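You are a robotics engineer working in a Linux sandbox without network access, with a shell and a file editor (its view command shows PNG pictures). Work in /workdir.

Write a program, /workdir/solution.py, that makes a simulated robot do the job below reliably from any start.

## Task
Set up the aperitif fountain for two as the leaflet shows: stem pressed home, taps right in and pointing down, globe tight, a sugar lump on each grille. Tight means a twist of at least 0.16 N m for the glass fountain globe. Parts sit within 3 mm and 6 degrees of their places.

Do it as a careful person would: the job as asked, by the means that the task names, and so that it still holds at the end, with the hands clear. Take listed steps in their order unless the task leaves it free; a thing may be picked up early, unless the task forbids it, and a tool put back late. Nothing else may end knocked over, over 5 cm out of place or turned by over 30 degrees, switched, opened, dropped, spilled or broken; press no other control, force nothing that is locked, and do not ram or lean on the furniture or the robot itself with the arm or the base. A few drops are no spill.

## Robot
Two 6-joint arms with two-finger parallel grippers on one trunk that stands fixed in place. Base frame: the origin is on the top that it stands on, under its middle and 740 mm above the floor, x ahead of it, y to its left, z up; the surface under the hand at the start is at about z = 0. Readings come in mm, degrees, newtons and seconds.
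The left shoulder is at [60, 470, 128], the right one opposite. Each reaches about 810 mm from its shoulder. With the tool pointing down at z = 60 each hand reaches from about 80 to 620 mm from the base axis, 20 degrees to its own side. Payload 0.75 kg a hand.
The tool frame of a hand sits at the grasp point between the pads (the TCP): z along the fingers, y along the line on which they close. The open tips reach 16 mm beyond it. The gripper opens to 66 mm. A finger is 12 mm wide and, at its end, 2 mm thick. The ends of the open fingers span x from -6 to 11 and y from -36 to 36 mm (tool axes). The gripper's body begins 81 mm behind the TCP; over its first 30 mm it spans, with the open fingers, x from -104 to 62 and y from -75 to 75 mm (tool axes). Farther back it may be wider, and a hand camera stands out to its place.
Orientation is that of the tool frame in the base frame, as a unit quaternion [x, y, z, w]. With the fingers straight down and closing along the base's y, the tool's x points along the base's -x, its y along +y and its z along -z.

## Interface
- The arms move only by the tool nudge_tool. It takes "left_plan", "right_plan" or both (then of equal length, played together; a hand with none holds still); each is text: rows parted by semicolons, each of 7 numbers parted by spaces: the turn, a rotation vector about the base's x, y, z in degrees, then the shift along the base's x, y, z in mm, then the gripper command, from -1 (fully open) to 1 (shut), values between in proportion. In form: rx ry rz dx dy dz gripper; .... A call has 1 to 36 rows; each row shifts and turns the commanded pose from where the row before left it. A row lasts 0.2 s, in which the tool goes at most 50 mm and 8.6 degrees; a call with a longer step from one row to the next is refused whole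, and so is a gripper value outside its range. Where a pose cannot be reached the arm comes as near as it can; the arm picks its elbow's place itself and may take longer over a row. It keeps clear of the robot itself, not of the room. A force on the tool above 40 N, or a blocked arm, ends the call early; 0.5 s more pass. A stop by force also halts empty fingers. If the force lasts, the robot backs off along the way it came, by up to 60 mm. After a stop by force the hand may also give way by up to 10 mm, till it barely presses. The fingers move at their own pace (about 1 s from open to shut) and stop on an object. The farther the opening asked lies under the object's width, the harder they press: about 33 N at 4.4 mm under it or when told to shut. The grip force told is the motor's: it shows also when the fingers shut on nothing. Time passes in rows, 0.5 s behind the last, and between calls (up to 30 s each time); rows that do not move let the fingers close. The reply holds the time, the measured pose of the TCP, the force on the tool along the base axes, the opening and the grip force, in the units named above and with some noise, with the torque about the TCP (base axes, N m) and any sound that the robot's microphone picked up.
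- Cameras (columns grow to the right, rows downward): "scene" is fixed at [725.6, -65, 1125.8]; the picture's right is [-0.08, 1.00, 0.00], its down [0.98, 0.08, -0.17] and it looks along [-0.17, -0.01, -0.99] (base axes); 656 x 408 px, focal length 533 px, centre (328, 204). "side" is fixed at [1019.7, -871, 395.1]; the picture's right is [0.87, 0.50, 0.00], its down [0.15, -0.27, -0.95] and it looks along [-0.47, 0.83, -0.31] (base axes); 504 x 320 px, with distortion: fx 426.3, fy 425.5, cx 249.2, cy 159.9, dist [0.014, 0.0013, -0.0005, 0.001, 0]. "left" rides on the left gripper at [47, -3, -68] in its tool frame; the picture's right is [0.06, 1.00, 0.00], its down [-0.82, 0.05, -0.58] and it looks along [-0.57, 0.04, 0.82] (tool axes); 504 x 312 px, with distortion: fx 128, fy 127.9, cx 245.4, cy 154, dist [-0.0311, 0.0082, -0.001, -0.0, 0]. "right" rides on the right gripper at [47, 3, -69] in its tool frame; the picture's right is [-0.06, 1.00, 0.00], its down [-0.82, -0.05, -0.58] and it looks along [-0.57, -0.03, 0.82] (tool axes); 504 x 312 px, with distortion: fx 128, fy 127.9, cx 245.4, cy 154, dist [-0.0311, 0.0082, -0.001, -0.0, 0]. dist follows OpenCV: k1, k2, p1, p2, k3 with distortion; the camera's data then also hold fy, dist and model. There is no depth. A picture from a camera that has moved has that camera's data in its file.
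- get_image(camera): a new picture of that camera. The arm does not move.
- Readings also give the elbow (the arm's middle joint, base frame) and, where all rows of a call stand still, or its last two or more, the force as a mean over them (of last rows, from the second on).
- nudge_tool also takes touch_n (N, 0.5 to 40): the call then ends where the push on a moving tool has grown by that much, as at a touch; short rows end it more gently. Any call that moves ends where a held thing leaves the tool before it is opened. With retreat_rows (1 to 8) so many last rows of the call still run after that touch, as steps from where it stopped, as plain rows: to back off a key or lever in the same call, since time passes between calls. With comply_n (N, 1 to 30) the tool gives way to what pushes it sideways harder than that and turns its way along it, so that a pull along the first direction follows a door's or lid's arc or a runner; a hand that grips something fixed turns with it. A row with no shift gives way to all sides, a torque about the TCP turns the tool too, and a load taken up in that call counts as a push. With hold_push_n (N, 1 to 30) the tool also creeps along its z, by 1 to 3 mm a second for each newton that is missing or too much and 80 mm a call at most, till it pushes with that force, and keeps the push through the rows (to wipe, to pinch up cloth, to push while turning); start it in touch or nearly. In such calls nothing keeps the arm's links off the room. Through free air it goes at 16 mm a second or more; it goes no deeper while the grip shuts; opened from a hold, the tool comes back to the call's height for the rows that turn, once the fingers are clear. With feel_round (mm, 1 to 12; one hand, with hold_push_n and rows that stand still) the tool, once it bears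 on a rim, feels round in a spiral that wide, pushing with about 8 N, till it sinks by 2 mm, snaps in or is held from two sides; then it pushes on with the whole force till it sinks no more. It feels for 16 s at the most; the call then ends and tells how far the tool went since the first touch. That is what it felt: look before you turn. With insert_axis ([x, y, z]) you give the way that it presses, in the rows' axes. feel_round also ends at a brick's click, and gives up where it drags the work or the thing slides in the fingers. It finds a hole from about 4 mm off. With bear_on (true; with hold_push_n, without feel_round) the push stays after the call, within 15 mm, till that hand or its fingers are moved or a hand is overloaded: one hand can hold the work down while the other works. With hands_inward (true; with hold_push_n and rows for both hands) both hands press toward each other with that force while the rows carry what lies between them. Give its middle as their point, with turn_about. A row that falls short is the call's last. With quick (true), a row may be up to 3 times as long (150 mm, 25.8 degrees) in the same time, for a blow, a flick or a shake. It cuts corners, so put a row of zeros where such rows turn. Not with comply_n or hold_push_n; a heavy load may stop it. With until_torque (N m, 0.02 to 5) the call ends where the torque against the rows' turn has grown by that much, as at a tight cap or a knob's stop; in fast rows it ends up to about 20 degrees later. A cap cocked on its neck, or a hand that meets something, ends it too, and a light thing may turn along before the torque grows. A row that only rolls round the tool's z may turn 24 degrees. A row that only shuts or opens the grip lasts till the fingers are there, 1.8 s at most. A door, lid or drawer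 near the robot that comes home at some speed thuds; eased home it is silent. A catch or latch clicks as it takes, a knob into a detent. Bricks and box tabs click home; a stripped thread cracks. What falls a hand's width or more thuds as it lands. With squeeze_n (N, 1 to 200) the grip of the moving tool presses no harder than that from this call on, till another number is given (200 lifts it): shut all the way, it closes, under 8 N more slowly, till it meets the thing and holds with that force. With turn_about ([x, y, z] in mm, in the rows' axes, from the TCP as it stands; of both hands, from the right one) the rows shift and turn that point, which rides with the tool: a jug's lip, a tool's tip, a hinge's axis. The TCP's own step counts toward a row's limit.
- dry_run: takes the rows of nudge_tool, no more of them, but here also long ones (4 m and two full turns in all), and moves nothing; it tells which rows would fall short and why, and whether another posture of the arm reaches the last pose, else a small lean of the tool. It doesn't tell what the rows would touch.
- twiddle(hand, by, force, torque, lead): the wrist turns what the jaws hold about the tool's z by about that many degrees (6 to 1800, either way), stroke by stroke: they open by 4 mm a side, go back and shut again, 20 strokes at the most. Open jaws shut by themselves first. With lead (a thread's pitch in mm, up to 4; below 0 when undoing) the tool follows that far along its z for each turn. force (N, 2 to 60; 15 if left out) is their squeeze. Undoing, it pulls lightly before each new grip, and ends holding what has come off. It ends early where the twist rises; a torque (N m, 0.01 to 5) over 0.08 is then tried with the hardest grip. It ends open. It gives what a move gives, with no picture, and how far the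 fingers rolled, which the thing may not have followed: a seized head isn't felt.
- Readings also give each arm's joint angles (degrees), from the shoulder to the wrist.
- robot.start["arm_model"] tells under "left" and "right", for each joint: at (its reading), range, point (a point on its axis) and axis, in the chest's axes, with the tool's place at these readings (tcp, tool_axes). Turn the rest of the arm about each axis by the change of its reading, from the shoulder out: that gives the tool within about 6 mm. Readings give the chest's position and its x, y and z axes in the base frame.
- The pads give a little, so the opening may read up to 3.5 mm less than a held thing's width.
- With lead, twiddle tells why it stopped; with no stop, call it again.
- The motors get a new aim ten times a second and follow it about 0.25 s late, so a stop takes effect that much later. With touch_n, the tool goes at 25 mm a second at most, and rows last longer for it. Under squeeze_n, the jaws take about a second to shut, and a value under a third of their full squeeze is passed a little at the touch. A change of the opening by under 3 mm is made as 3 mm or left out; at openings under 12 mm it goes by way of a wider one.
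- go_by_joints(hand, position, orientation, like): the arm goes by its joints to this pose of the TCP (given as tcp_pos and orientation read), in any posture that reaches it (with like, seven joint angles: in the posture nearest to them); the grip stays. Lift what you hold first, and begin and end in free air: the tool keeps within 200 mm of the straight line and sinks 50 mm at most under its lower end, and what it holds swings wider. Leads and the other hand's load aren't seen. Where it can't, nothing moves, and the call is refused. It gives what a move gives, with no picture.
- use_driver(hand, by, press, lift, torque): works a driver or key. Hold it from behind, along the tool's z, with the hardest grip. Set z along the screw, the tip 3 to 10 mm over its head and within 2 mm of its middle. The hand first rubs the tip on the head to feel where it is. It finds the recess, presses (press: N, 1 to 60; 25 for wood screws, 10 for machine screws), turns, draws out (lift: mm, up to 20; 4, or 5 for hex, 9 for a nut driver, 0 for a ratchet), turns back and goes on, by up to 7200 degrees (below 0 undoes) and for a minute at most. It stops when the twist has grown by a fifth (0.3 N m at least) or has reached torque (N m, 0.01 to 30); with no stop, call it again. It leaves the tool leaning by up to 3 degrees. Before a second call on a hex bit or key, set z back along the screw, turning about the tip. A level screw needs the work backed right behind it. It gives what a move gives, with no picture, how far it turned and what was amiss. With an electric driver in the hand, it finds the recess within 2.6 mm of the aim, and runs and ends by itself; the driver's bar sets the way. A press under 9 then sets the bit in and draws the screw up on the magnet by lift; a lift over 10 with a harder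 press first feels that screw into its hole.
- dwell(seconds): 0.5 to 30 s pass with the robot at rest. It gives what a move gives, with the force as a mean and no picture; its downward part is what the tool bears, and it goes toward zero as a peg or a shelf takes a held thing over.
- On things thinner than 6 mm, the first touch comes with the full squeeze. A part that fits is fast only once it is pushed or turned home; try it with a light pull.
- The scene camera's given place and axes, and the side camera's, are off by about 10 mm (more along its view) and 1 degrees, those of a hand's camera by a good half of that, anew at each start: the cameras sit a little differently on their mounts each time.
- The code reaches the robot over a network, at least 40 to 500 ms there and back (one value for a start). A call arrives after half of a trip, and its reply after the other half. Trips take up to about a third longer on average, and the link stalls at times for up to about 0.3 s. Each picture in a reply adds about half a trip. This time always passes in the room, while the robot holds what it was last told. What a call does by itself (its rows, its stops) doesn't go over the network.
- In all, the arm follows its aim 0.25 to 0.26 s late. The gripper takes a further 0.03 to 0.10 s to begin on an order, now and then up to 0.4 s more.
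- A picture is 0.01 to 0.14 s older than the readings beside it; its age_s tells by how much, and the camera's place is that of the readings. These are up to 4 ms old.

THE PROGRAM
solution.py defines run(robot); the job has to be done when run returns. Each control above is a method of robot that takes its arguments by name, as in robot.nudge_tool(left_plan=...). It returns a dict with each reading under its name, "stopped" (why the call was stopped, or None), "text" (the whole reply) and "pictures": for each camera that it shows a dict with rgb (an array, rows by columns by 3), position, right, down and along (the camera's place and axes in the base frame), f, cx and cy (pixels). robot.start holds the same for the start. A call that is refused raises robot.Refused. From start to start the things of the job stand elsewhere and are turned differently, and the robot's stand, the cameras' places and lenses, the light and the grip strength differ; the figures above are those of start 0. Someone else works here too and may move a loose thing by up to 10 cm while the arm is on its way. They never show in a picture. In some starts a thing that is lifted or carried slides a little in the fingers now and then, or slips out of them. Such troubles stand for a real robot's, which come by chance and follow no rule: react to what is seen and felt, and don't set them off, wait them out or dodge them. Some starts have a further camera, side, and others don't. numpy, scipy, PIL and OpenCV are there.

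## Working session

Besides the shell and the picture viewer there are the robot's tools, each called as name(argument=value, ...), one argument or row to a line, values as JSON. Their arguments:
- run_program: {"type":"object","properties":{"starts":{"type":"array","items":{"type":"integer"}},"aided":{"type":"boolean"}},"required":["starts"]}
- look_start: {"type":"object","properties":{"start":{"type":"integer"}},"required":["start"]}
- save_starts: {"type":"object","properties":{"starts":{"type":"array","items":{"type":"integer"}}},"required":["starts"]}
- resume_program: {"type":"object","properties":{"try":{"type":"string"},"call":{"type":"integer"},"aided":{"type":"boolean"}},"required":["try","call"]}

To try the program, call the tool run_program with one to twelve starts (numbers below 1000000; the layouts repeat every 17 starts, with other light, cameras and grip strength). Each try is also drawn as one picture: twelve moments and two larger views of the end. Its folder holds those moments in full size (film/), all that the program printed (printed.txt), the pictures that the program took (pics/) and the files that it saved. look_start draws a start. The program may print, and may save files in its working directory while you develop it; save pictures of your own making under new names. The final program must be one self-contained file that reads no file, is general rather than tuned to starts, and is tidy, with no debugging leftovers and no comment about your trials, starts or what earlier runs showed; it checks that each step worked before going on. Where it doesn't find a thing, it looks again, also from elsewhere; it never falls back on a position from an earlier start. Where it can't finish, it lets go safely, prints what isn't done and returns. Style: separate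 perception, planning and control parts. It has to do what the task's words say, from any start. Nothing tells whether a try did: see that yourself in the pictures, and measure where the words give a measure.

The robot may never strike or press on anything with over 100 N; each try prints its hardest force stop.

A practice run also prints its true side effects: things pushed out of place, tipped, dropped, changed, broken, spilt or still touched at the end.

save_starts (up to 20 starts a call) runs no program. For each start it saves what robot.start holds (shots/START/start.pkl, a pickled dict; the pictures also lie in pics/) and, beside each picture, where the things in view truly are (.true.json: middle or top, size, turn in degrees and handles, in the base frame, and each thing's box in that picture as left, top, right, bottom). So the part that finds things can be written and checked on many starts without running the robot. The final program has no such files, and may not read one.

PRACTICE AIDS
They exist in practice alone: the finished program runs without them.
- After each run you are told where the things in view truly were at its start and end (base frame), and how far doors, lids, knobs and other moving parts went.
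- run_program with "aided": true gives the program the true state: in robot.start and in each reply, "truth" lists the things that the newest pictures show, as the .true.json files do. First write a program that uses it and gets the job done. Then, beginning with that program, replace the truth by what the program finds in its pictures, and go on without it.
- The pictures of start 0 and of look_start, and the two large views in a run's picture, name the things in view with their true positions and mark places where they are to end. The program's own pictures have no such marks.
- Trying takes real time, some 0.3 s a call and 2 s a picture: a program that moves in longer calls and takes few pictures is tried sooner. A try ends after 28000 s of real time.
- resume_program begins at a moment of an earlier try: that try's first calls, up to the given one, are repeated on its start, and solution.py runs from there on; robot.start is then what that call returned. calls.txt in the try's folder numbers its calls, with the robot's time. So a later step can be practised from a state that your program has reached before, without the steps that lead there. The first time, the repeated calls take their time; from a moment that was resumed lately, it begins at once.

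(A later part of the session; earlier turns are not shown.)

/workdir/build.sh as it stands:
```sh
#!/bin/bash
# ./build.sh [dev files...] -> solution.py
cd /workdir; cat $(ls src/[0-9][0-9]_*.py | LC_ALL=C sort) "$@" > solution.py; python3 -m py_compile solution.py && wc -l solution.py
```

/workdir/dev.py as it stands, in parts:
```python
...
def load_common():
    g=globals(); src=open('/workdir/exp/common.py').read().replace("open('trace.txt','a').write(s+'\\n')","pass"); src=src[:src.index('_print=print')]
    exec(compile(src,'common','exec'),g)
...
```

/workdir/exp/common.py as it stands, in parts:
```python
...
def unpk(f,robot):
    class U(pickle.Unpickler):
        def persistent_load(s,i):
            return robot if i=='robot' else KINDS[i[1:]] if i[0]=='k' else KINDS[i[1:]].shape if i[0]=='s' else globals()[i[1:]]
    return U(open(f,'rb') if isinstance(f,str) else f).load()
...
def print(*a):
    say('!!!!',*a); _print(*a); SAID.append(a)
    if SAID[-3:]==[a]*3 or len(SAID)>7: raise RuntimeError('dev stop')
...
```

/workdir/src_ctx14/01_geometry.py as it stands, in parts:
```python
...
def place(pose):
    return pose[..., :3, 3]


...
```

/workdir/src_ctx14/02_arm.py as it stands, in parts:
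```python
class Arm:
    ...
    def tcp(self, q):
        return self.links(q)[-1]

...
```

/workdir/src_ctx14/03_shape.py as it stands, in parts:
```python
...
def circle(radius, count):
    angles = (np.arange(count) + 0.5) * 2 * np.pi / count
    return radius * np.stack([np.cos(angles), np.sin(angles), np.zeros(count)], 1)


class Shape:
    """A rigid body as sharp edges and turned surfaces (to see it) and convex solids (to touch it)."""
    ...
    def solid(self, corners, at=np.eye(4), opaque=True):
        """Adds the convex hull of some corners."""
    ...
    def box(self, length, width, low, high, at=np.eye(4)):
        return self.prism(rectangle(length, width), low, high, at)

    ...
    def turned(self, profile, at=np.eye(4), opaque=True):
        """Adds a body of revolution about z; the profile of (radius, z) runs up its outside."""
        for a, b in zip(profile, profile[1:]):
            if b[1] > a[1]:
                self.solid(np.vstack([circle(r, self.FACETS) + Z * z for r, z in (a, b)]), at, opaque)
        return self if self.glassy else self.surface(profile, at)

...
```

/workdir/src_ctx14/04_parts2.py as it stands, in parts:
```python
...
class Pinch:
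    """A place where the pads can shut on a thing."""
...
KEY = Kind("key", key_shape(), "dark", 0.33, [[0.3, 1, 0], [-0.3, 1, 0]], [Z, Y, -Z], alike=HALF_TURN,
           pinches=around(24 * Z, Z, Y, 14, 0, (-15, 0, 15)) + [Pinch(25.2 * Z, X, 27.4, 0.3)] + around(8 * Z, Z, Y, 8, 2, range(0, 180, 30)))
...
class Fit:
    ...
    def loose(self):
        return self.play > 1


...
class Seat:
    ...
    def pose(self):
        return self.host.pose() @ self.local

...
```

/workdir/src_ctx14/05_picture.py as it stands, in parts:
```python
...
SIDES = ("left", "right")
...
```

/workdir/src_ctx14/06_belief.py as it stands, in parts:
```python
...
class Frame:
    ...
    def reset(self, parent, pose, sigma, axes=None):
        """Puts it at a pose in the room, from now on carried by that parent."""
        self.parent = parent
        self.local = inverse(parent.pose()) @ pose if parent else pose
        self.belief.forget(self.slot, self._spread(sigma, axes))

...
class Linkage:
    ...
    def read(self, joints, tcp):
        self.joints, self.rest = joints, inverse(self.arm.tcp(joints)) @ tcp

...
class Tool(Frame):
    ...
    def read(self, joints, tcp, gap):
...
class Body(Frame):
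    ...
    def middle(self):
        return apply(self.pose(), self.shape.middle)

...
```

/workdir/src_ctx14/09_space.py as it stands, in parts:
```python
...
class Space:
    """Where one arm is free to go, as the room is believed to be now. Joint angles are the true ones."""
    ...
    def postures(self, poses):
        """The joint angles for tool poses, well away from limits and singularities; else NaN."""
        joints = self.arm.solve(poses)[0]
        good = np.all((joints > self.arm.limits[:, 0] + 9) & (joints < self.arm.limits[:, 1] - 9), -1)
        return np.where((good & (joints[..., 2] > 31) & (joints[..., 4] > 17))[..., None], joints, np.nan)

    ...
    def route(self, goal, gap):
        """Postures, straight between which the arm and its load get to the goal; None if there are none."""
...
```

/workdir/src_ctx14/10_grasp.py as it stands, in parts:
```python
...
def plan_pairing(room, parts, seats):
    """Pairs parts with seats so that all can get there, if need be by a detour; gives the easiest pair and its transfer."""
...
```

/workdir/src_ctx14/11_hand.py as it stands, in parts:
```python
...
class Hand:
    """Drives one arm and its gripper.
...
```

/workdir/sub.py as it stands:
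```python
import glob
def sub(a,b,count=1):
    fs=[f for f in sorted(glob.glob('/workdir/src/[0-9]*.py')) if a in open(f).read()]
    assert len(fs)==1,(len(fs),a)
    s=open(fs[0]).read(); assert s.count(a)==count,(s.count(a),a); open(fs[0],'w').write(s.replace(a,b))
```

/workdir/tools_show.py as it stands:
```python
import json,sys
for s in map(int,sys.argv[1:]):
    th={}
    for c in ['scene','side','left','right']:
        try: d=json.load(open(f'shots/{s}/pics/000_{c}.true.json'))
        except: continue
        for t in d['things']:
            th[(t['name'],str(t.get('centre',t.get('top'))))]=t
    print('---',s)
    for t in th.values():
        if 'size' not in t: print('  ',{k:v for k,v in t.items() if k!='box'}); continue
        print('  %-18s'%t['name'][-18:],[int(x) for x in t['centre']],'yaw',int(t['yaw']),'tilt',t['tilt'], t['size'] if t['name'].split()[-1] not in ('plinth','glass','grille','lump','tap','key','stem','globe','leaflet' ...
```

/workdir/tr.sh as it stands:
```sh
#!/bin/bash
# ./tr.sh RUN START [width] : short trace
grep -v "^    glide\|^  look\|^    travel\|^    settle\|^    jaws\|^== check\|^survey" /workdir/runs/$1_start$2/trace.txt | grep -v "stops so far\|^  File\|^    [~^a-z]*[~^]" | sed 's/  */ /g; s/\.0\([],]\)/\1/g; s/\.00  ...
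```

View /workdir/v/a.jpg

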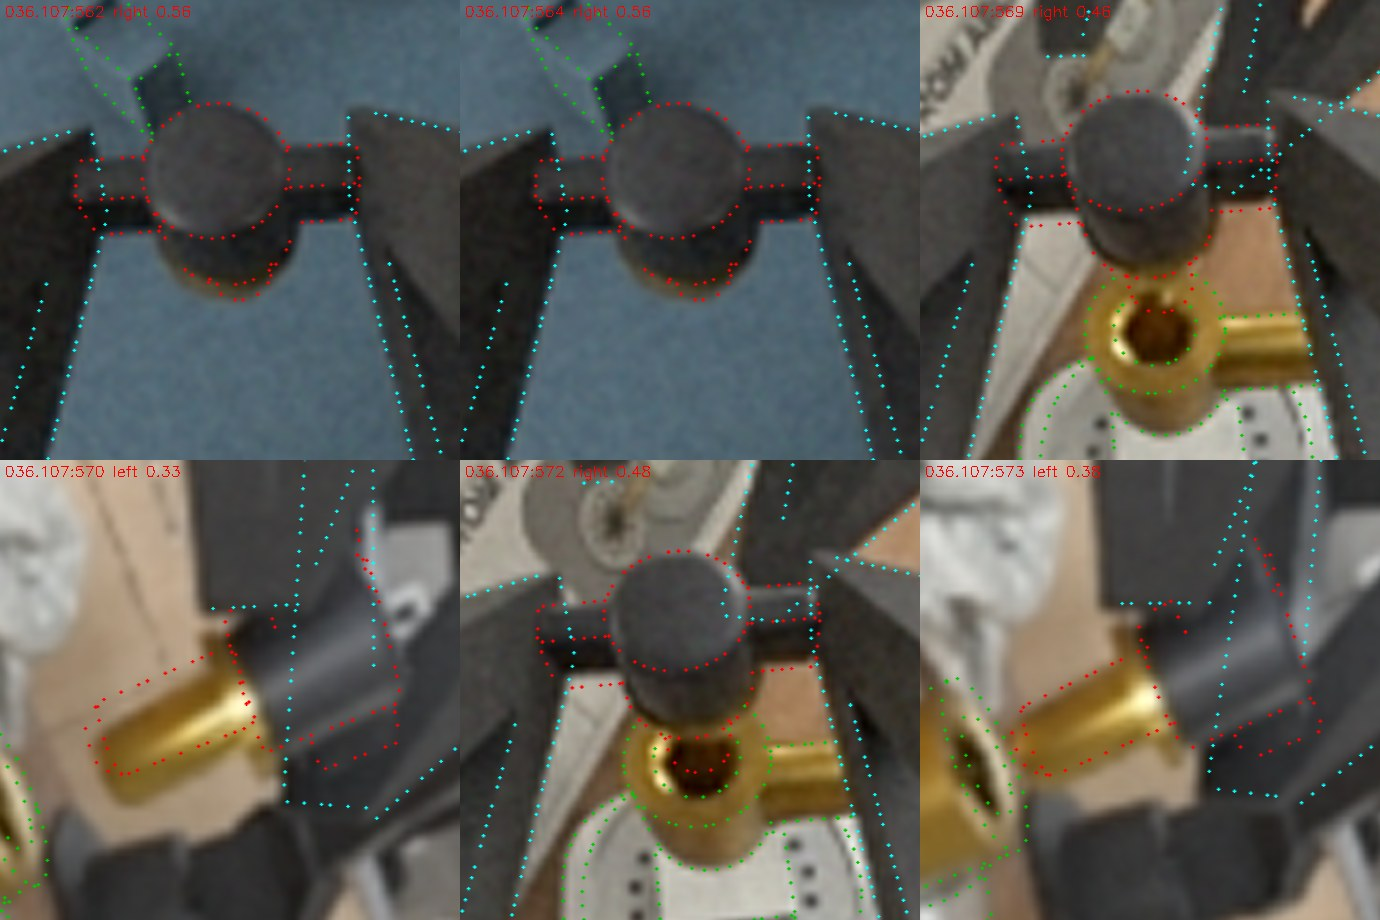

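```bash
cd /workdir && sed -n 728,775p runs/036_start106/trace.txt | sed 's/  */ /g' | cut -c1-200; echo ======; sed -n 440,520p runs/036_start102/trace.txt | grep -v "glide\|settle" | sed 's/  */ /g' | cut -c1-200
```

```text
 look 635 right board:0.30 plinth:0.61 grille:0.46 grille:0.52 stem:0.34 globe:0.83 tap:0.49 tap:0.56 glass:0.01 key:0.28 key:0.51 (1.4s)
 glide 636 r miss [ 1.2 -0.8 -1.1 -0. 0.3 0. ] push 0.00 F [-7.1 -2.9 -3.4] T [ 0.05 0.01 -0.11] gap 53.80 sur [ 0.24 0.41 0.21 -0.32 0.08 -0.3 ]
 travel 638 l q [ 58. 13. 103. -87. 25. -78.] miss 
 look 639 right board:0.37 plinth:0.59 grille:0.50 grille:0.46 stem:0.36 globe:0.80 tap:0.46 tap:0.55 glass:0.03 lump:0.78 key:0.16 key:0.52 (1.6s)
 look 640 left board:0.77 board:0.59 plinth:0.54 grille:0.47 grille:0.60 stem:0.46 globe:0.59 tap:0.61 tap:0.64 glass:0.14 lump:0.68 key:0.54 key:0.54 (1.4s)
 measured 640 [470.0, 15.0, 244.0] -148.00 1 est [472.51 13.34 245.33] 48.51 0.98
 settle 640 r 0.6 [ 1.1 1. 0.3 -0.4 0.6 0.1]
 look 641 right board:0.33 plinth:0.60 grille:0.52 grille:0.49 stem:0.34 globe:0.81 tap:0.46 tap:0.57 glass:0.08 lump:0.75 key:0.21 key:0.52 (1.4s)
 look 642 left board:0.80 board:0.55 plinth:0.55 grille:0.45 grille:0.66 stem:0.43 globe:0.61 tap:0.57 tap:0.58 glass:0.06 lump:0.60 key:0.57 key:0.47 (1.2s)
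 measured 642 [470.0, 15.0, 244.0] -148.00 1 est [472.6 13.61 245.2 ] 48.27 1.04
 settle 645 r 0.6 [ 0.4 -0.2 0. -0.2 0.3 0.4]
 glide 646 r miss [ 1. 0.3 -3. -0.1 0.5 0. ] push 0.00 F [ 8.8 4.5 -1.9] T [-0.06 -0.02 0.09] gap 53.80 sur [ 0.14 -1.62 0.41 0.05 -0.19 -0.43]
 glide 647 r miss [-0.1 0.6 -1.5 -0. -0.2 0.2] push 0.00 F [ 5.2 -1.5 -2.6] T [ 0.11 -0.05 -0.14] gap 53.80 sur [ 0.14 -1.56 0.67 -0.16 -0.3 -0.14]
 pressed 647 left -0.97 push 0.00 
 glide 648 r miss [-0.5 -0.4 2.9 0.2 -0.2 0.1] push 0.00 F [ 2.8 0.5 -6.1] T [0.04 0.01 0.18] gap 53.80 sur [ 0.12 -1.1 0.56 0.13 -0.31 -0.29]
 glide 649 r miss [-0.4 -0.1 2.7 0.3 -0.1 0.1] push 1.50 F [-1.7 -5.5 3.8] T [-0.05 -0.02 0.02] gap 53.80 sur [ 0.15 1.21 0.69 -0.36 -0.27 -0.35]
 pressed 649 left 10.10 push 1.50 
home 649 [ 0.58 0.74 5.1 0.15 -0.3 0.11] False
 look 651 right board:0.36 plinth:0.60 grille:0.56 grille:0.48 stem:0.31 globe:0.77 tap:0.45 tap:0.53 glass:0.01 lump:0.80 lump:0.42 key:0.26 key:0.51 (1.3s)
 look 652 left board:0.74 board:0.56 plinth:0.56 grille:0.49 grille:0.70 stem:0.44 globe:0.58 tap:0.59 tap:0.58 glass:0.08 lump:0.65 key:0.43 key:0.55 (1.3s)
 measured 652 [469.0, 14.0, 235.0] -148.00 0 est [471.92 12.3 235.86] 49.56 0.44
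inside 652 [ 0.17 -0.32 6.86 0.13 -0.1 1.24]
stroke 658 [0.11 0.15 0.13 0.12 0.13] gap 53.80 h 5.53 [469.0, 14.0, 235.0] -148.00 [470.0, 15.0, 19.0] 47.00
 jaws 660 (62.8,) gap 63.20 grip 0.20
 glide 661 r miss [ 0.4 -0.5 2.5 0.3 0. 0.2] push 0.00 F [ 3.7 4.1 -0.5] T [-0.14 0.01 -0.08] gap 63.20 sur [ 0.01 -1.03 0.55 0.59 -0.05 -0.79]
 look 662 left board:0.72 board:0.47 plinth:0.56 grille:0.45 grille:0.69 stem:0.49 globe:0.64 tap:0.60 tap:0.58 glass:0.06 lump:0.64 key:0.44 key:0.58 (1.2s)
 look 663 right board:0.41 plinth:0.74 grille:0.61 grille:0.76 stem:0.42 globe:0.74 tap:0.59 tap:0.50 glass:0.33 lump:0.68 key:0.36 key:0.57 (1.6s)
CONFIRM 663 globe False [-0.1 0.1 5.7 0. 0. -0.1] [468.0, 15.0, 233.0] 168.00 0 plinth [470.0, 15.0, 19.0] 47.00
== checkpoint 663 next
 travel 664 r q [ 0. -20. 99. -1. 90. 0.] miss 
!!!! Trouble: the left hand finds no way.
== checkpoint 664 recover
 travel 668 l q [ -0. -20. 100. 0. 90. -0.] miss 
 look 669 scene board:0.74 board:0.75 plinth:0.75 grille:0.70 grille:0.60 stem:0.47 globe:0.71 tap:0.43 tap:0.39 (1.1s)
== checkpoint 669 next
 travel 670 l q [ 63. 33. 39. -40. 81. 60.] miss [-0.5 -0.2 2.8 -1. -0.5 0.2]
 travel 671 r q [25. 22. 81. 73. 60. -1.] miss 
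 look 672 right board:0.66 plinth:0.54 grille:0.68 grille:0.43 stem:0.59 globe:0.69 tap:0.52 tap:0.42 glass:0.54 glass:0.14 lump:0.57 key:0.38 key:0.58 (1.5s)
 look 673 left board:0.68 board:0.79 grille:0.71 stem:0.62 globe:0.67 tap:0.56 tap:0.46 key:0.31 (1.3s)
 glide 674 l miss [-0.2 -3.1 0.8 -0.1 -0.8 -0.3] push 0.00 F [ 0.6 -1.7 4.8] T [ 0.14 -0.04 0.04] gap 65.90 sur [-0.29 0.53 -0.54 0.71 0.53 -0.58]
 settle 676 l 0.9 [-0.4 0. -0.8 0.1 0.1 -0.1]
stroke 687 [ 0.09 0.05 0.08 0.02 -0.01 0.04 0.04 0.09 0.07 0.07] gap 65.90 h 6.30 [468.0, 15.0, 233.0] 168.00 [470.0, 15.0, 19.0] 47.00
 jaws 688 (66.0,) gap 65.90 grip 0.00
 look 689 right board:0.69 plinth:0.55 grille:0.67 grille:0.46 stem:0.55 globe:0.64 tap:0.57 tap:0.46 glass:0.68 glass:0.30 lump:0.75 key:0.39 key:0.55 (1.1s)
 look 691 left board:0.66 board:0.81 grille:0.72 stem:0.49 globe:0.70 tap:0.44 lump:0.74 key:0.29 (1.5s)
 glide 692 l miss [-1.5 1.2 1.3 -0.4 0. -0. ] push 0.00 F [-3.9 7.6 -3.3] T [-0.04 -0.07 -0.03] gap 65.90 sur [-0.15 1.25 -1.58 0.05 0.65 -0.72]
 settle 694 l 1.5 [ 0.9 -0.1 -1.1 -0.5 -0.5 -0.5]
 jaws 695 (0, 13.0) gap 54.20 grip 12.90
======
 pressed 379 left 5.44 push 3.00 
 look 382 right board:0.89 board:0.74 plinth:0.74 grille:0.36 stem:0.49 globe:0.44 tap:0.65 tap:0.41 lump:0.57 (0.9s)
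 look 383 left board:0.75 board:0.70 plinth:0.59 grille:0.45 grille:0.57 stem:0.47 globe:0.46 tap:0.49 glass:0.01 lump:0.74 lump:0.66 (1.0s)
 measured 383 [502.0, -84.0, 157.0] -27.00 1 est [508.42 -86.58 157.91] -27.52 0.20
 pressed 395 left -0.18 push 3.00 
 pressed 407 left 1.83 push 6.00 
home 407 [ 0.23 -0.22 0.45 0.2 -0.1 -0.49] False
 look 409 right board:0.90 board:0.76 plinth:0.73 grille:0.32 stem:0.59 globe:0.32 tap:0.68 tap:0.40 lump:0.36 (0.9s)
 look 410 left board:0.73 board:0.73 plinth:0.59 grille:0.42 grille:0.61 stem:0.48 globe:0.48 tap:0.56 glass:0.07 lump:0.74 lump:0.70 (1.3s)
 measured 410 [481.0, -75.0, 160.0] -28.00 1 est [487.57 -76.73 161.07] -27.97 0.56
inside 410 [-0.07 0.37 0.43 -0.14 -0.53 -0.68]
 jaws 412 (17.6,) gap 17.50 grip 0.00
 look 414 left board:0.66 board:0.72 plinth:0.60 grille:0.45 grille:0.55 stem:0.45 globe:0.49 tap:0.60 glass:0.03 lump:0.77 lump:0.70 (0.7s)
 look 415 right board:0.76 board:0.75 plinth:0.74 grille:0.39 stem:0.56 globe:0.44 tap:0.74 tap:0.53 lump:0.44 (0.9s)
CONFIRM 415 tap True [0.2 0.1 0.5 0.7 1.6 0.7] [482.0, -75.0, 159.0] -27.00 2 plinth [444.0, -56.0, 19.0] -28.00
== checkpoint 415 next
choose tap left cost 0.93 width 20.00 tilt 30.03 xup -0.50
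 travel 417 r q [ 0. -20. 100. -0. 90. 0.] miss 
 travel 419 l q [ 15. 52. 37. 12. 96. -115.] miss [-0.2 0.9 2.5 0.1 0.1 -0.1]
 look 420 left board:0.71 plinth:0.46 stem:0.39 tap:0.52 (0.9s)
 look 422 left board:0.67 plinth:0.42 grille:0.40 stem:0.48 tap:0.36 tap:0.50 (0.7s)
 jaws 425 (0, 200) gap 19.10 grip 32.70
 # 426 ['stopped in row 6 (left hand): the held thing left the tool; the commanded pose is now the measured one']
!!!! Trouble: a thing slipped out of the fingers.
== checkpoint 426 recover
 travel 430 l q [ 0. -19. 100. -0. 90. 0.] miss 
 look 431 scene board:0.72 board:0.82 plinth:0.74 grille:0.54 grille:0.65 stem:0.57 globe:0.62 tap:0.64 tap:0.18 (0.9s)
== checkpoint 431 next
 travel 432 l q [13. 34. 62. 16. 80. 99.] miss 
 look 433 left board:0.75 (0.6s)
 travel 434 l q [ 49. 26. 93. -59. 63. 105.] miss 
 look 435 left board:0.72 key:0.36 (0.8s)
 slow fit_lying 12s
 fit 435 tap False None [586.0, 261.0, 17.0] 52.00 90 est [566.54 253.66 17.66] 0.21 90.00
 travel 436 l q [ 16. 38. 54. 11. 75. 133.] miss 
 look 437 left board:0.75 plinth:0.42 (1.2s)
 travel 438 l q [ -5. 55. 57. 64. 86. 128.] miss 
 look 439 left board:0.56 board:0.71 plinth:0.50 stem:0.46 tap:0.37 (1.6s)
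 slow fit_lying 10s
 fit 439 tap False None [586.0, 261.0, 17.0] 52.00 90 est [626.75 237.16 23.34] 14.52 32.72
 travel 440 l q [ 0. -20. 100. -0. 90. -0.] miss 
 look 441 scene board:0.74 board:0.82 plinth:0.72 grille:0.56 grille:0.65 stem:0.61 globe:0.62 tap:0.65 (2.0s)
 travel 442 l q [ 31. 35. 61. -18. 76. -117.] miss 
 look 443 left board:0.48 board:0.81 plinth:0.71 grille:0.50 glass:0.68 (1.4s)
 travel 444 l q [ -2. 42. 65. 49. 81. -136.] miss 
 look 445 left board:0.50 board:0.65 plinth:0.34 stem:0.58 (1.5s)
 slow fit_lying 9s
 fit 445 tap True 0.46 [586.0, 261.0, 17.0] 52.00 90 est [589.8 260.34 18.24] 52.14 89.33
choose tap left cost 2.91 width 11.30 tilt 10.00 xup 0.17
 travel 446 l q [ 27. 46. 50. -13. 81. -101.] miss [ 0.4 0.2 0.2 -0.1 -0.4 0. ]
 look 447 left board:0.73 plinth:0.60 stem:0.40 tap:0.54 glass:0.54 (1.3s)
```

```bash
cd /workdir && cat src/09_space.py
```

```text
# ======================================================================================
# Planning
# ======================================================================================

class Space:
    """Where one arm is free to go, as the room is believed to be now. Joint angles are the true ones."""

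    def __init__(self, room, side, ignored=(), alone=False):
        self.side, self.tool = side, room.tools[side]
        self.arm = copy.copy(self.tool.parent.arm)
        self.arm.shoulder = apply(self.tool.parent.stand, self.arm.shoulder)
        self.joints = self.tool.parent.joints + self.tool.parent.offsets
        self.load = np.zeros((0, 5))
        self.obstacles = room.clutter + room.suspect
        for body in room.bodies:
            if body.parent is self.tool:
                self.carry(body.kind, body.local)
            elif body not in ignored and body.known:
                self.obstacles.append((body.shape, body.pose()))
        if not alone:
            self.obstacles.append(room.arm_as_balls(OTHER[side], gripper_balls(room.tools[OTHER[side]].gap)))

    def carry(self, kind, pose_in_tool):
        self.load = np.column_stack([apply(pose_in_tool, kind.balls[:, :3]), kind.balls[:, 3:]])

    def postures(self, poses):
        """The joint angles for tool poses, well away from limits and singularities; else NaN."""
        joints = self.arm.solve(poses)[0]
        good = np.all((joints > self.arm.limits[:, 0] + 9) & (joints < self.arm.limits[:, 1] - 9), -1)
        return np.where((good & (joints[..., 2] > 31) & (joints[..., 4] > 17))[..., None], joints, np.nan)

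    @staticmethod
    def strain(joints):
        """A cost that grows toward a stretched elbow, a straight wrist and the ends of the rolls."""
        def under(value, comfortable, span):
            return np.square(np.maximum(comfortable - value, 0) / span)

        rolls = under(-np.abs(joints[..., 3]), -110, 50) + under(-np.abs(joints[..., 5]), -140, 30)
        return np.nan_to_num(under(joints[..., 2], 58, 20) + under(joints[..., 4], 38, 16) + rolls, nan=np.inf)

    def slack(self, joints, gap, loaded=False, most=40.0):
        """How much room the arm has beyond its margins, in each of many postures."""
        flat = np.reshape(joints, (-1, 6))
        result, reached = np.full(len(flat), -np.inf), np.flatnonzero(~np.isnan(flat[:, 0]))
        at_tool = np.vstack([gripper_balls(gap), self.load]) if loaded else gripper_balls(gap)
        for chunk in np.array_split(reached, 1 + len(reached) // 400) if len(reached) else ():
            centres, radii, margins = arm_balls(self.arm, flat[chunk], at_tool)
            keep_off = np.broadcast_to(radii + margins, centres.shape[:-1])
            off_its_base = norm((centres - self.arm.shoulder)[..., :2]) - np.where(np.arange(len(radii))[::-1] < len(at_tool), 90, -np.inf)
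            free = np.minimum(np.minimum(centres[..., 2], off_its_base) - keep_off, most)
            for shape, pose in self.obstacles:
                near = norm(centres - apply(pose, shape.middle)) - shape.radius - keep_off < free
                if near.any():
                    room = shape.clearance(apply(inverse(pose), centres[near])) - keep_off[near]
                    free[near] = np.minimum(free[near], room)
            result[chunk] = free.min(1)
        return result.reshape(np.shape(joints)[:-1])

    def swept(self, poses):
        """The room that the arm takes up in some tool poses, as an obstacle."""
        joints = self.postures(poses)
        centres, radii, margins = arm_balls(self.arm, joints[~np.isnan(joints[:, 0])], gripper_balls(Tool.OPEN))
        return Balls(centres.reshape(-1, 3), np.tile(radii + margins, len(centres))), np.eye(4)

    def _passable(self, starts, ends, gap, wanted):
        """Whether straight joint moves keep clear; wanted gives the slack needed for each TCP place."""
        count = int(np.clip(np.abs(ends - starts).max() / 2.5, 4, 45))
        path = starts + np.linspace(0, 1, count + 1)[1:, None, None] * (ends - starts)
        return np.all(self.slack(path, gap, True, 25) >= wanted(place(self.arm.tcp(path))), 0)

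    def route(self, goal, gap):
        """Postures, straight between which the arm and its load get to the goal; None if there are none."""
        ends = np.array([self.joints, goal])
        places, slacks = place(self.arm.tcp(ends)), self.slack(ends, gap, True) - 2
        random = np.random.default_rng(0)
        for comfort, growth in ((22, 0.25), (9, 0.1)):
            def wanted(tcp):
                return np.minimum(comfort, (slacks + growth * norm(tcp[..., None, :] - places)).min(-1))

            if self._passable(ends[:1], ends[1:], gap, wanted)[0]:
                return [goal]
            for spread in (0.4, 1, 1.6):
                between = ends[0] + random.uniform(0, 1, (60, 1)) * (ends[1] - ends[0])
                vias = between + spread * random.normal([0, -14, 0, 0, 0, 0], [12, 12, 16, 18, 16, 18], (60, 6))
                vias = self.postures(self.arm.tcp(vias))
                vias = vias[self.slack(vias, gap, True) > comfort]
                if not len(vias):
                    continue
                cost = norm((vias[:, None] - ends) * [2, 2, 1.5, 1, 1, 0.7])
                leaving, arriving = (np.flatnonzero(self._passable(end[None], vias, gap, wanted)) for end in ends)
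                pairs = sorted(itertools.product(leaving, arriving),
                               key=lambda p: cost[p[0], 0] + cost[p[1], 1] + 1.5 * norm(vias[p[0]] - vias[p[1]]))
                for a, b in pairs[:12]:
                    if a == b or self._passable(vias[[a]], vias[[b]], gap, wanted)[0]:
                        return [vias[a], vias[b], goal]
        return None

    def views(self, point, reach, keep_off):
        """Postures in which the hand's camera sees a point from that far, and the directions it looks in."""
        tilts = [(0, 0)] + list(itertools.product((18, 34, 50, 66, 80), range(0, 360, 30)))
        turns = np.array([turn(Z, bearing) @ turn(Y, 180 - tilt) @ turn(Z, roll)
                          for tilt, bearing in tilts for roll in range(0, 360, 30)])
        aim = unit([-0.22, 0, 1])
        joints = self.postures(shift(point) @ turns @ shift(-EYE - reach * aim))
        good = self.slack(joints, Tool.OPEN, True) > keep_off
        return joints[good], turns[good, :3, :3] @ aim


def plan_view(room, side, point, reach, earlier=(), keep_off=12, but=None, square_to=0 * Z):
    """The best posture to see a point from, and its line of sight: unlike earlier ones, and square to some direction."""
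    space = Space(room, side)
    blockers = [(shape, inverse(at)) for shape, at in room.blockers(side, but)]
    around_it = point + 14 * np.vstack([np.eye(3), -np.eye(3), np.zeros((2, 3))])
    best = (np.inf, None, None)
    for more in range(0, 150, 30):
        if more / 25 > best[0]:
            break
        joints, sights = space.views(point, reach + more, keep_off)
        costs = space.strain(joints) + norm(joints - space.joints) / 200 + more / 25
        costs += angle_between(sights, -Z) / (45 if len(earlier) else 25) + np.square(sights @ square_to / 0.13)
        if but is not None and but.shape.glassy:
            costs += 2 * (angle_between(sights, -Z) > 58)
        for line in earlier:
            costs += 6 * np.square(sights @ unit(line)) ** 2
        for i in np.argsort(costs)[:30]:
            if costs[i] < best[0]:
                eye, near = point - sights[i] * (reach + more), around_it - sights[i] * 24
                hidden = np.any([shape.hides(apply(at, eye), apply(at, near)) for shape, at in blockers], 0)
                best = min(best, (costs[i] + 6 * hidden.mean(), joints[i], sights[i]), key=lambda view: view[0])
    return best[1:]
```

```bash
cd /workdir && export OMP_NUM_THREADS=1 && python3 - <<'E'
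from sub import sub
sub('''    return Shape(1.0).box(27, 4.2, 21, 29.5).turned([(0, 0), (2.7, 0), (4, 2), (4, 16.7), (7, 16.7), (7, 30), (0, 30)])''',
'''    """Its thin collar is in the fingers' way, but is no help in seeing it."""
    shape = Shape(1.0).box(27, 4.2, 21, 29.5).turned([(0, 0), (2.7, 0), (4, 2), (4, 16.7), (7, 16.7), (7, 30), (0, 30)])
    return shape.solid(np.vstack([circle(8.5, 12) + z * Z for z in (15, 16.7)]), opaque=False)''')
sub("Pinch(25.2 * Z, X, 27.4, 0.3)","Pinch(25.2 * Z, X, 27, 0.3)")
sub('''        share = 0.76 if self.mendings < 3 else 1
''','''        share = 0.76 if self.mendings < 3 else 1
''')
sub("and off < 6 * share","and off < 6 * share ** 1.3")
sub('''        """Goes round all that is in the way to a pose of the TCP, or to a posture."""
        space = Space(self.room, self.side)
        posture = goal if goal.ndim == 1 else space.postures(goal)
        path = None if np.isnan(posture[0]) else space.route(posture, max(self.tool.gap, self.opening))
        if path is None:
''','''        """Goes round all that is in the way to a pose of the TCP, or to a posture; if need be by way of where it parks."""
        space, gap = Space(self.room, self.side), max(self.tool.gap, self.opening)
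        posture, parked = goal if goal.ndim == 1 else space.postures(goal), self.PARKED + self.linkage.offsets
        path = space.route([space.joints, posture], gap) or space.route([space.joints, parked, posture], gap)
        if not path:
''')
sub('''    def route(self, goal, gap):
        """Postures, straight between which the arm and its load get to the goal; None if there are none."""
        ends = np.array([self.joints, goal])
        places,''','''    def route(self, stations, gap):
        """Postures, straight between which the arm and its load get from station to station; None if there are none."""
        legs = [None if np.isnan(ends).any() else self._leg(np.array(ends), gap) for ends in itertools.pairwise(stations)]
        return sum(legs, []) if all(legs) else None

    def _leg(self, ends, gap):
        places,''')
sub('''                return [goal]
''','''                return [ends[1]]
''')
sub("return [vias[a], vias[b], goal]","return [vias[a], vias[b], ends[1]]")
E
grep -n "route(" src/*.py *.py | grep -v solution; cat pr.py | head -60; time python3 pr.py "[2,4,5,9]" "[1]"
```

```text
src/09_space.py:73:    def route(self, stations, gap):
src/11_hand.py:158:        path = space.route([space.joints, posture], gap) or space.route([space.joints, parked, posture], gap)
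gb4.py:9:    pose=seat.pose()@shift(30*Z)@inverse(g.local@a); q=sp.postures(pose); print(q,sp.slack(q,57,True),None if np.isnan(q[0]) else sp.route(q,57))
# paper run: python3 pr.py "[layouts]" : plans all steps from true poses
exec(open('/workdir/dev.py').read()); load_common()
def truth(s):
    th={}
    for c,u in itertools.product(['scene','side','left','right'],(s,s+17)):
        try: d=json.load(open(f'/workdir/shots/{u}/pics/000_{c}.true.json'))
        except: continue
        for t in d['things']:
            if 'size' in t and not any(k[0]==t['name'] and norm(np.subtract(v['centre'],t['centre']))<25 for k,v in th.items()): th[(t['name'],str(t['centre']))]=t
    return list(th.values())
class R:
    def __init__(s,st): s.start=st
def make(s,sign):
    w=Job(R(start_of(s))); room=w.room; sg=np.zeros(6); room.front=720
    for k in SIDES: room.tools[k].read(Hand.PARKED,room.tools[k].parent.arm.tcp(Hand.PARKED),66)
    for t in truth(s):
        n=t['name']; c=np.array(t['centre'],float); pose=shift(c*[1,1,0])@turn(Z,t['yaw']); word=n.split()[-1]
        if n.startswith('board'): room.add(BOARDS['globe' in n],pose,sg)
        elif word=='plinth': w.plinth=room.add(PLINTH,pose,sg)
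        elif word=='leaflet': room.add(LEAFLET,pose@turn(Z,-90)@shift(96*X),sg)
        elif word in BY_WORD:
            k=BY_WORD[word]; tl=t['tilt']
            r=turn(Y,-tl) if k is TAP and tl<40 else turn(X,sign*tl)
            b=room.add(k,shift(c)@turn(Z,t['yaw'])@r@shift(-k.shape.middle),sg); b.inspected=True; w.parts.append(b)
    for b in w.parts:
        low=(apply(b.pose(),b.shape.hull)[:,2]).min()-room.ground(b.middle())
        if low<0: b.reset(None,shift(-low*Z)@b.pose(),sg)
    for kind,host,places in STEPS: w.seats+=[Seat(kind,body,local,FITS[kind].thread) for body in room.of_kind(host) for local in places]
    return w
def paper(s,sign):
    w=make(s,sign); room=w.room; t=time.time(); out=[]
    if len(w.parts)!=12: out.append('PARTS %d'%len(w.parts))
    tr=0
    for _ in range(4):
        T=plan_plinth(room,w.plinth)
        if not T: break
        w.plinth.reset(None,T.goal,np.zeros(6)); tr+=1
    out.append('pl(%.0f,%.0f,%.0f)%s'%(*place(w.plinth.pose())[:2],heading(w.plinth.pose()[:3,0]),'*'*tr))
    for _ in range(20):
        undone=[x for x in w.seats if not x.done]
        if not undone: break
        seats=[x for x in undone if x.kind is undone[0].kind][:len(w.loose(undone[0].kind))]
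        if not seats: undone[0].done=True; continue
        part,seat,T=w.choose(seats)
        if T.detour:
            out.append('%s:DETOUR(%.1f)'%(nm(part.kind),T.cost)); part.reset(None,T.goal,np.zeros(6)); continue
        out.append('%s:%s%.1f'%(nm(part.kind)[:3],(T.side or 'NONE ')[0],T.cost))
        part.reset(seat.host,seat.pose(),np.zeros(6)); seat.part,seat.done=part,True
    g=w.room.of_kind(GLOBE)[0]; poses,costs=grips(GLOBE).poses,grips(GLOBE).costs
    out.append('sweep '+'/'.join(str(plan_stroke(Space(room,side,[g],alone=True),w.seats[-1].pose()@shift(3*Z),poses,0*Z,costs)[1]) for side in SIDES))
    print(s,sign,' '.join(out),'%.0fs'%(time.time()-t),flush=True)
def limiting(space,joints,gap):
    at=gripper_balls(gap); c,r,m=arm_balls(space.arm,joints,at); out=[]
    for shape,pose in space.obstacles:
        f=shape.clearance(apply(inverse(pose),c))-r-m; i=f.argmin(); k=i-(len(r)-len(at))
        out.append((round(float(f[i]),1),next((K.name for K in KINDS.values() if K.shape is shape),'balls'),at[k].tolist() if k>=0 else 'arm%d'%i))
    f=c[:,2]-r-m; i=f.argmin(); k=i-(len(r)-len(at)); out.append((round(float(f[i]),1),'table',at[k].tolist() if k>=0 else 'arm%d'%i))
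    return sorted(out,key=lambda o:o[0])[:2]
if __name__=='__main__':
  for s in eval(sys.argv[1]):
2 1 pl(493,-4,-99)* ste:l0.3 gla:r0.0 gla:l0.0 gri:l0.0 gri:r0.6 lum:l1.1 lum:r1.5 tap:l0.0 tap:r0.7 key:l0.4 key:r1.3 glo:r0.0 sweep 90/72 22s
4 1 pl(471,13,50)* ste:l0.6 gla:l0.0 gla:r0.0 gri:r0.6 gri:l0.6 lum:r1.6 lum:l2.2 tap:r0.2 tap:l0.5 key:r1.2 key:l2.4 glo:r0.1 sweep 90/90 11s
5 1 pl(414,104,31)* ste:l1.3 gla:l0.0 gla:r0.0 gri:r0.6 gri:l2.4 lum:r1.5 lum:l2.4 tap:r0.0 tap:l0.8 key:l0.5 key:r1.1 glo:r0.0 sweep 120/60 11s
9 1 pl(459,3,-55)* ste:l1.0 gla:r0.0 gla:l0.0 gri:l0.6 gri:r0.6 lum:l1.5 lum:r3.4 tap:l0.0 tap:r0.7 key:r0.5 key:l1.1 glo:r0.0 sweep 84/84 11s
real	0m56.452s
user	0m56.190s
sys	0m0.232s
```

```bash
cd /workdir && python3 tools_show.py 2 | cut -c1-200; grep "^survey\|fit .* key" runs/036_start104/trace.txt | sed 's/  */ /g' | cut -c1-200
```

```text
--- 2
  le fountain plinth [533, -24, 19] yaw -144 tilt 0 
  aperitif glass     [542, -211, 49] yaw 144 tilt 0 
  sugar grille       [641, -307, 16] yaw -99 tilt 0 
  sugar lump         [580, -426, 14] yaw 151 tilt 0 
  brass fountain tap [557, -352, 18] yaw 135 tilt 15 
  black tap key      [493, -433, 23] yaw -171 tilt 0 
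  aperitif glass     [605, 466, 46] yaw -137 tilt 17 
  sugar grille       [605, 276, 16] yaw 3 tilt 0 
  sugar lump         [607, 390, 14] yaw 90 tilt 0 
  brass fountain tap [462, 368, 18] yaw -58 tilt 15 
  black tap key      [660, 359, 15] yaw 16 tilt 0 
  fountain stem      [361, 328, 19] yaw -93 tilt 95 
  ass fountain globe [412, -268, 60] yaw 82 tilt 0 
  f fountain leaflet [167, -105, 133] yaw 88 tilt 0 
  ith fountain globe [537, -311, 15] yaw 90 tilt 0 
survey plinth True [533.0, -24.0, 19.0] -144.00 0 est [526.62 -18.3 19.07] -144.41 0.02
survey leaflet True n o t r u t h
survey grille True [605.0, 276.0, 16.0] 3.00 0 est [598.96 280.29 16.05] 4.50 0.08
survey grille True [641.0, -307.0, 16.0] -99.00 0 est [ 635.69 -300.4 30.1 ] -95.59 10.00
survey stem True [361.0, 328.0, 19.0] -93.00 95 est [353.61 334. 16.34] -91.62 90.26
survey globe True [412.0, -268.0, 60.0] 82.00 0 est [ 404.63 -262.87 58.42] -0.61 0.10
survey tap True [558.0, -352.0, 18.0] 135.00 15 est [ 549.99 -345.26 18.49] 134.27 15.00
survey tap True [462.0, 368.0, 18.0] -58.00 15 est [458.45 370.23 18.46] -59.18 14.94
survey glass True [604.0, 467.0, 46.0] -137.00 17 est [596.18 479.2 24.66] 104.32 107.33
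survey glass True [542.0, -211.0, 49.0] 144.00 0 est [ 537.09 -206.67 48.94] 5.17 0.04
survey sugar lump True [580.0, -426.0, 14.0] 151.00 0 est [ 574.27 -417.58 22.8 ] 153.51 12.27
survey sugar lump True [607.0, 390.0, 14.0] 90.00 0 est [602.63 391.49 21.19] 41.63 97.49
survey key True [660.0, 359.0, 15.0] 16.00 0 est [655.65 358.08 23.28] 15.94 5.70
survey key True [493.0, -433.0, 23.0] -171.00 0 est [ 488.02 -425.31 26.49] 8.74 5.19
 fit 251 key True 0.59 [660.0, 359.0, 15.0] 16.00 0 est [653.47 363.62 14.31] 16.11 1.25
 fit 428 key False None [686.0, 339.0, 15.0] -4.00 180 est [653.42 363.56 14.13] 16.02 0.28
 fit 432 key True 0.53 [686.0, 339.0, 15.0] -4.00 180 est [679.89 342.76 16.63] -2.28 175.33
 fit 437 key True 0.65 [493.0, -433.0, 23.0] -171.00 0 est [ 489.82 -431.5 22.39] 9.40 1.35
 fit 498 key True 0.57 n o t r u t h
 fit 509 key True 0.51 n o t r u t h
 fit 526 key True 0.56 n o t r u t h
 fit 544 key True 0.51 [687.0, 340.0, 15.0] -2.00 180 est [682.71 342.63 15.85] -3.53 177.88
```

```bash
cd /workdir && cat ky.py; python3 ky.py 036.104 240 432 key | cut -c1-200 | head -30; ./tr.sh 036 104 160 | awk '/fit 251/{f=1} f' | head -24
```

```text
# true key yaw relative to plinth over snapshots: python3 ky.py 034.14 A B
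exec(open('/workdir/dev.py').read()); load_common()
import sys,glob
r,s=sys.argv[1].split('.'); A,B=int(sys.argv[2]),int(sys.argv[3]); last=None
for f in sorted(glob.glob(f'runs/{r}_start{s}/st/*.z')):
    n=int(os.path.basename(f)[:4])
    if not A<=n<=B: continue
    room,P,T=unsnap(f)
    ks=[(t['centre'],t['yaw'],t['tilt']) for t in T if t['name'].endswith(sys.argv[4] if len(sys.argv)>4 else 'key')]
    if ks!=last: print(n,P.camera,ks)
    last=ks
240 left [([493.0, -433.0, 23.0], -171.0, 0), ([660.0, 359.0, 15.0], 16.0, 0)]
426 left [([493.0, -433.0, 23.0], -171.0, 0), ([686.0, 339.0, 15.0], -4.0, 180)]
 fit 251 lump True 0.58 [607, 390, 14] 90 0 est [600.28 394.78 14.39] 90.82 1.16
 fit 251 key True 0.59 [660, 359, 15] 16 0 est [653.47 363.62 14.31] 16.11 1.25
choose lump right cost 1.85 width 18 tilt 9.96 xup -0.17
lifted 260 lump [-0.3 -0. -0.2 0.8 1.9 -0.6] 0.84 [579, -427, 56] 151 1 est [ 574.79 -424.26 56.17] 151.61 2.02
 measured 266 [463, -65, 123] -116 1 est [456.99 -62.4 124.06] -116.21 0.80
 measured 269 [464, -64, 120] -116 2 est [458.38 -61.11 120.22] -115.86 0.62
 pressed 272 left -0.87 push 0 
 measured 275 [464, -65, 110] -116 2 est [458.37 -62.85 110.99] -115.70 0.41
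 measured 282 [464, -65, 111] -117 2 est [458.54 -62.97 111.46] -115.96 0.61
 measured 289 [464, -64, 112] -117 1 est [458.43 -61.52 113.17] -116.20 0.54
 measured 293 [464, -65, 110] -117 1 est [457.95 -62.14 111.02] -115.74 0.14
centred 293 [ 0.14 0.03 0.9 -0.02 -0.1 0.22]
inside 293 [ 0.14 0.03 0.9 -0.02 -0.1 0.22]
CONFIRM 298 lump True [-0.3 -0.5 0.3 0.8 -0.3 1.4] [464, -64, 110] -116 0 plinth [495, -2, 19] -116.00
choose lump left cost 3.57 width 27 tilt 30.03 xup 0.50
lifted 308 lump [ 0.1 0.2 1.4 0.8 0.2 -0. ] 0.92 [607, 391, 57] 91 0 est [600.78 395.95 57.01] -89.10 1.24
 measured 314 [525, 61, 123] 64 1 est [519.83 63.93 121.67] -115.79 0.18
 measured 316 [525, 61, 123] 64 1 est [519.84 63.9 121.32] -115.72 0.39
 pressed 319 left -0.14 push 0 
 measured 322 [525, 60, 113] 64 1 est [519. 63.86 111.96] -115.75 1.42
centred 322 [ 0.16 -0.38 1.95 -1.41 -0.27 0.19]
inside 322 [ 0.16 -0.38 1.95 -1.41 -0.27 0.19]
CONFIRM 329 lump True [ 0.8 0.2 0.1 -0.2 -0.7 0.6] [525, 61, 110] 64 0 plinth [495, -2, 19] -116.00
 fit 334 tap True 0.58 [558, -352, 18] 135 15 est [ 553.28 -348.61 18.3 ] 134.87 15.12
```

```bash
cd /workdir && export OMP_NUM_THREADS=1 && cat dev.py | head -70; ls runs/036_start104/ck | tail -12
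```

```text
import glob,pickle,sys,time,json,os
for _f in sorted(glob.glob('/workdir/src/[0-9][0-9]_*.py')): exec(compile(open(_f).read(),_f,'exec'))
np.set_printoptions(precision=2,suppress=True,linewidth=200)
def load(p): return pickle.load(open(p,'rb'))
def start_of(s): return load(f'/workdir/shots/{s}/start.pkl')
def sheet(tiles,cols,fn='/workdir/v/a.jpg'):
    tiles=list(tiles)
    while len(tiles)%cols: tiles.append(tiles[0]*0)
    cv2.imwrite(fn,np.vstack([np.hstack(tiles[i:i+cols]) for i in range(0,len(tiles),cols)]),[1,88])
def zoom(P,uv,half,size,marks=(),gamma=0.85,label=''):
    size=np.broadcast_to(size,2); k=size[0]/(2*half); M=np.array([[k,0,size[0]/2-uv[0]*k],[0,k,size[1]/2-uv[1]*k]])
    im=cv2.warpAffine(P.rgb[...,::-1],M,tuple(int(s) for s in size),flags=cv2.INTER_CUBIC)
    im=np.ascontiguousarray((255*(np.clip(im,0,255)/255.)**gamma).astype(np.uint8))
    for pts,col in marks:
        for p in np.asarray(pts).reshape(-1,2)@M[:,:2].T+M[:,2]:
            if np.all(np.abs(p)<5000): cv2.circle(im,(int(p[0]*16),int(p[1]*16)),18,col,-1,cv2.LINE_AA,4)
    cv2.putText(im,str(label),(4,16),0,0.5,(0,0,255),1)
    return im
def tcp_read(r,h):
    T=shift(r[h+'_tcp_pos']); T[:3,:3]=Rotation.from_quat(r[h+'_orientation']).as_matrix(); return T
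def load_common():
    g=globals(); src=open('/workdir/exp/common.py').read().replace("open('trace.txt','a').write(s+'\\n')","pass"); src=src[:src.index('_print=print')]
    exec(compile(src,'common','exec'),g)
def snaps(run): return sorted(glob.glob(f'/workdir/runs/{run}/st/*.z'))
def snap(run,n): return unsnap(max(f for f in snaps(run) if int(f.split('/')[-1][:4])<=n))
0329_next.pkl
0381_next.pkl
0423_next.pkl
0481_next.pkl
0490_recover.pkl
0494_next.pkl
0501_recover.pkl
0505_next.pkl
0518_recover.pkl
0522_next.pkl
0536_recover.pkl
0540_next.pkl
```

```bash
cd /workdir && export OMP_NUM_THREADS=1 && cat > q1.py <<'E'
exec(open('/workdir/dev.py').read()); load_common()
n,w=unpk('runs/036_start104/ck/0481_next.pkl',None)
for k in SIDES: w.room.tools[k].read(Hand.PARKED,w.room.tools[k].parent.arm.tcp(Hand.PARKED),66)
for _ in range(4):
    t=time.time()
    seats=[s for s in w.seats if s.kind is KEY and not s.done]
    part,seat,T=plan_pairing(w.room,w.loose(KEY),seats)
    print(part.middle(),part.pose()[:3,2],T.side,T.cost,T.detour,T.width,T.side and (place(T.goal),T.goal[:3,2]),T.side and T.middle,time.time()-t)
    if not T.detour: break
    part.reset(None,T.goal,np.zeros(6))
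E
python3 q1.py
```

```text
[679.96 342.74  16.62] [ 0.05  0.07 -1.  ] left 8.28504001208421 True 8 (array([314.82, 239.86,   8.5 ]), array([-0.59,  0.81,  0.  ])) [ 2.  0. 13.] 1.1249079704284668
[306.  252.    8.5] [-0.59  0.81  0.  ] left 4.623691723357228 False 27 (array([519.4 ,  63.55, 160.76]), array([0.01, 0.02, 1.  ])) [ 2.  0. 13.] 0.04408717155456543
```

```bash
cd /workdir && grep -A2 "^Mem" /tmp/mem.log | grep -v "RSS\|--" | cut -c1-80 | paste - - | awk '{print $3, $7, $8, $9}' | head -20; ./build.sh exp/common.py
```

```text
375 3608 Mem: 3984
380 3604 Mem: 3984
2926 solution.py
```

```bash
sed -n 1,200p /tmp/mem.log | grep -A3 "^Mem" | grep -v "RSS\|--" | cut -c1-72 | sed -n 13,30p
```

```text
Mem:            3984        1020        2313          13         909    
Mem:            3984        1072        2241          13         931    
Mem:            3984        1040        2294          13         911    
Mem:            3984         985        2355          13         905    
Mem:            3984         966        2380          13         899    
Mem:            3984        1012        2372          13         864    
```

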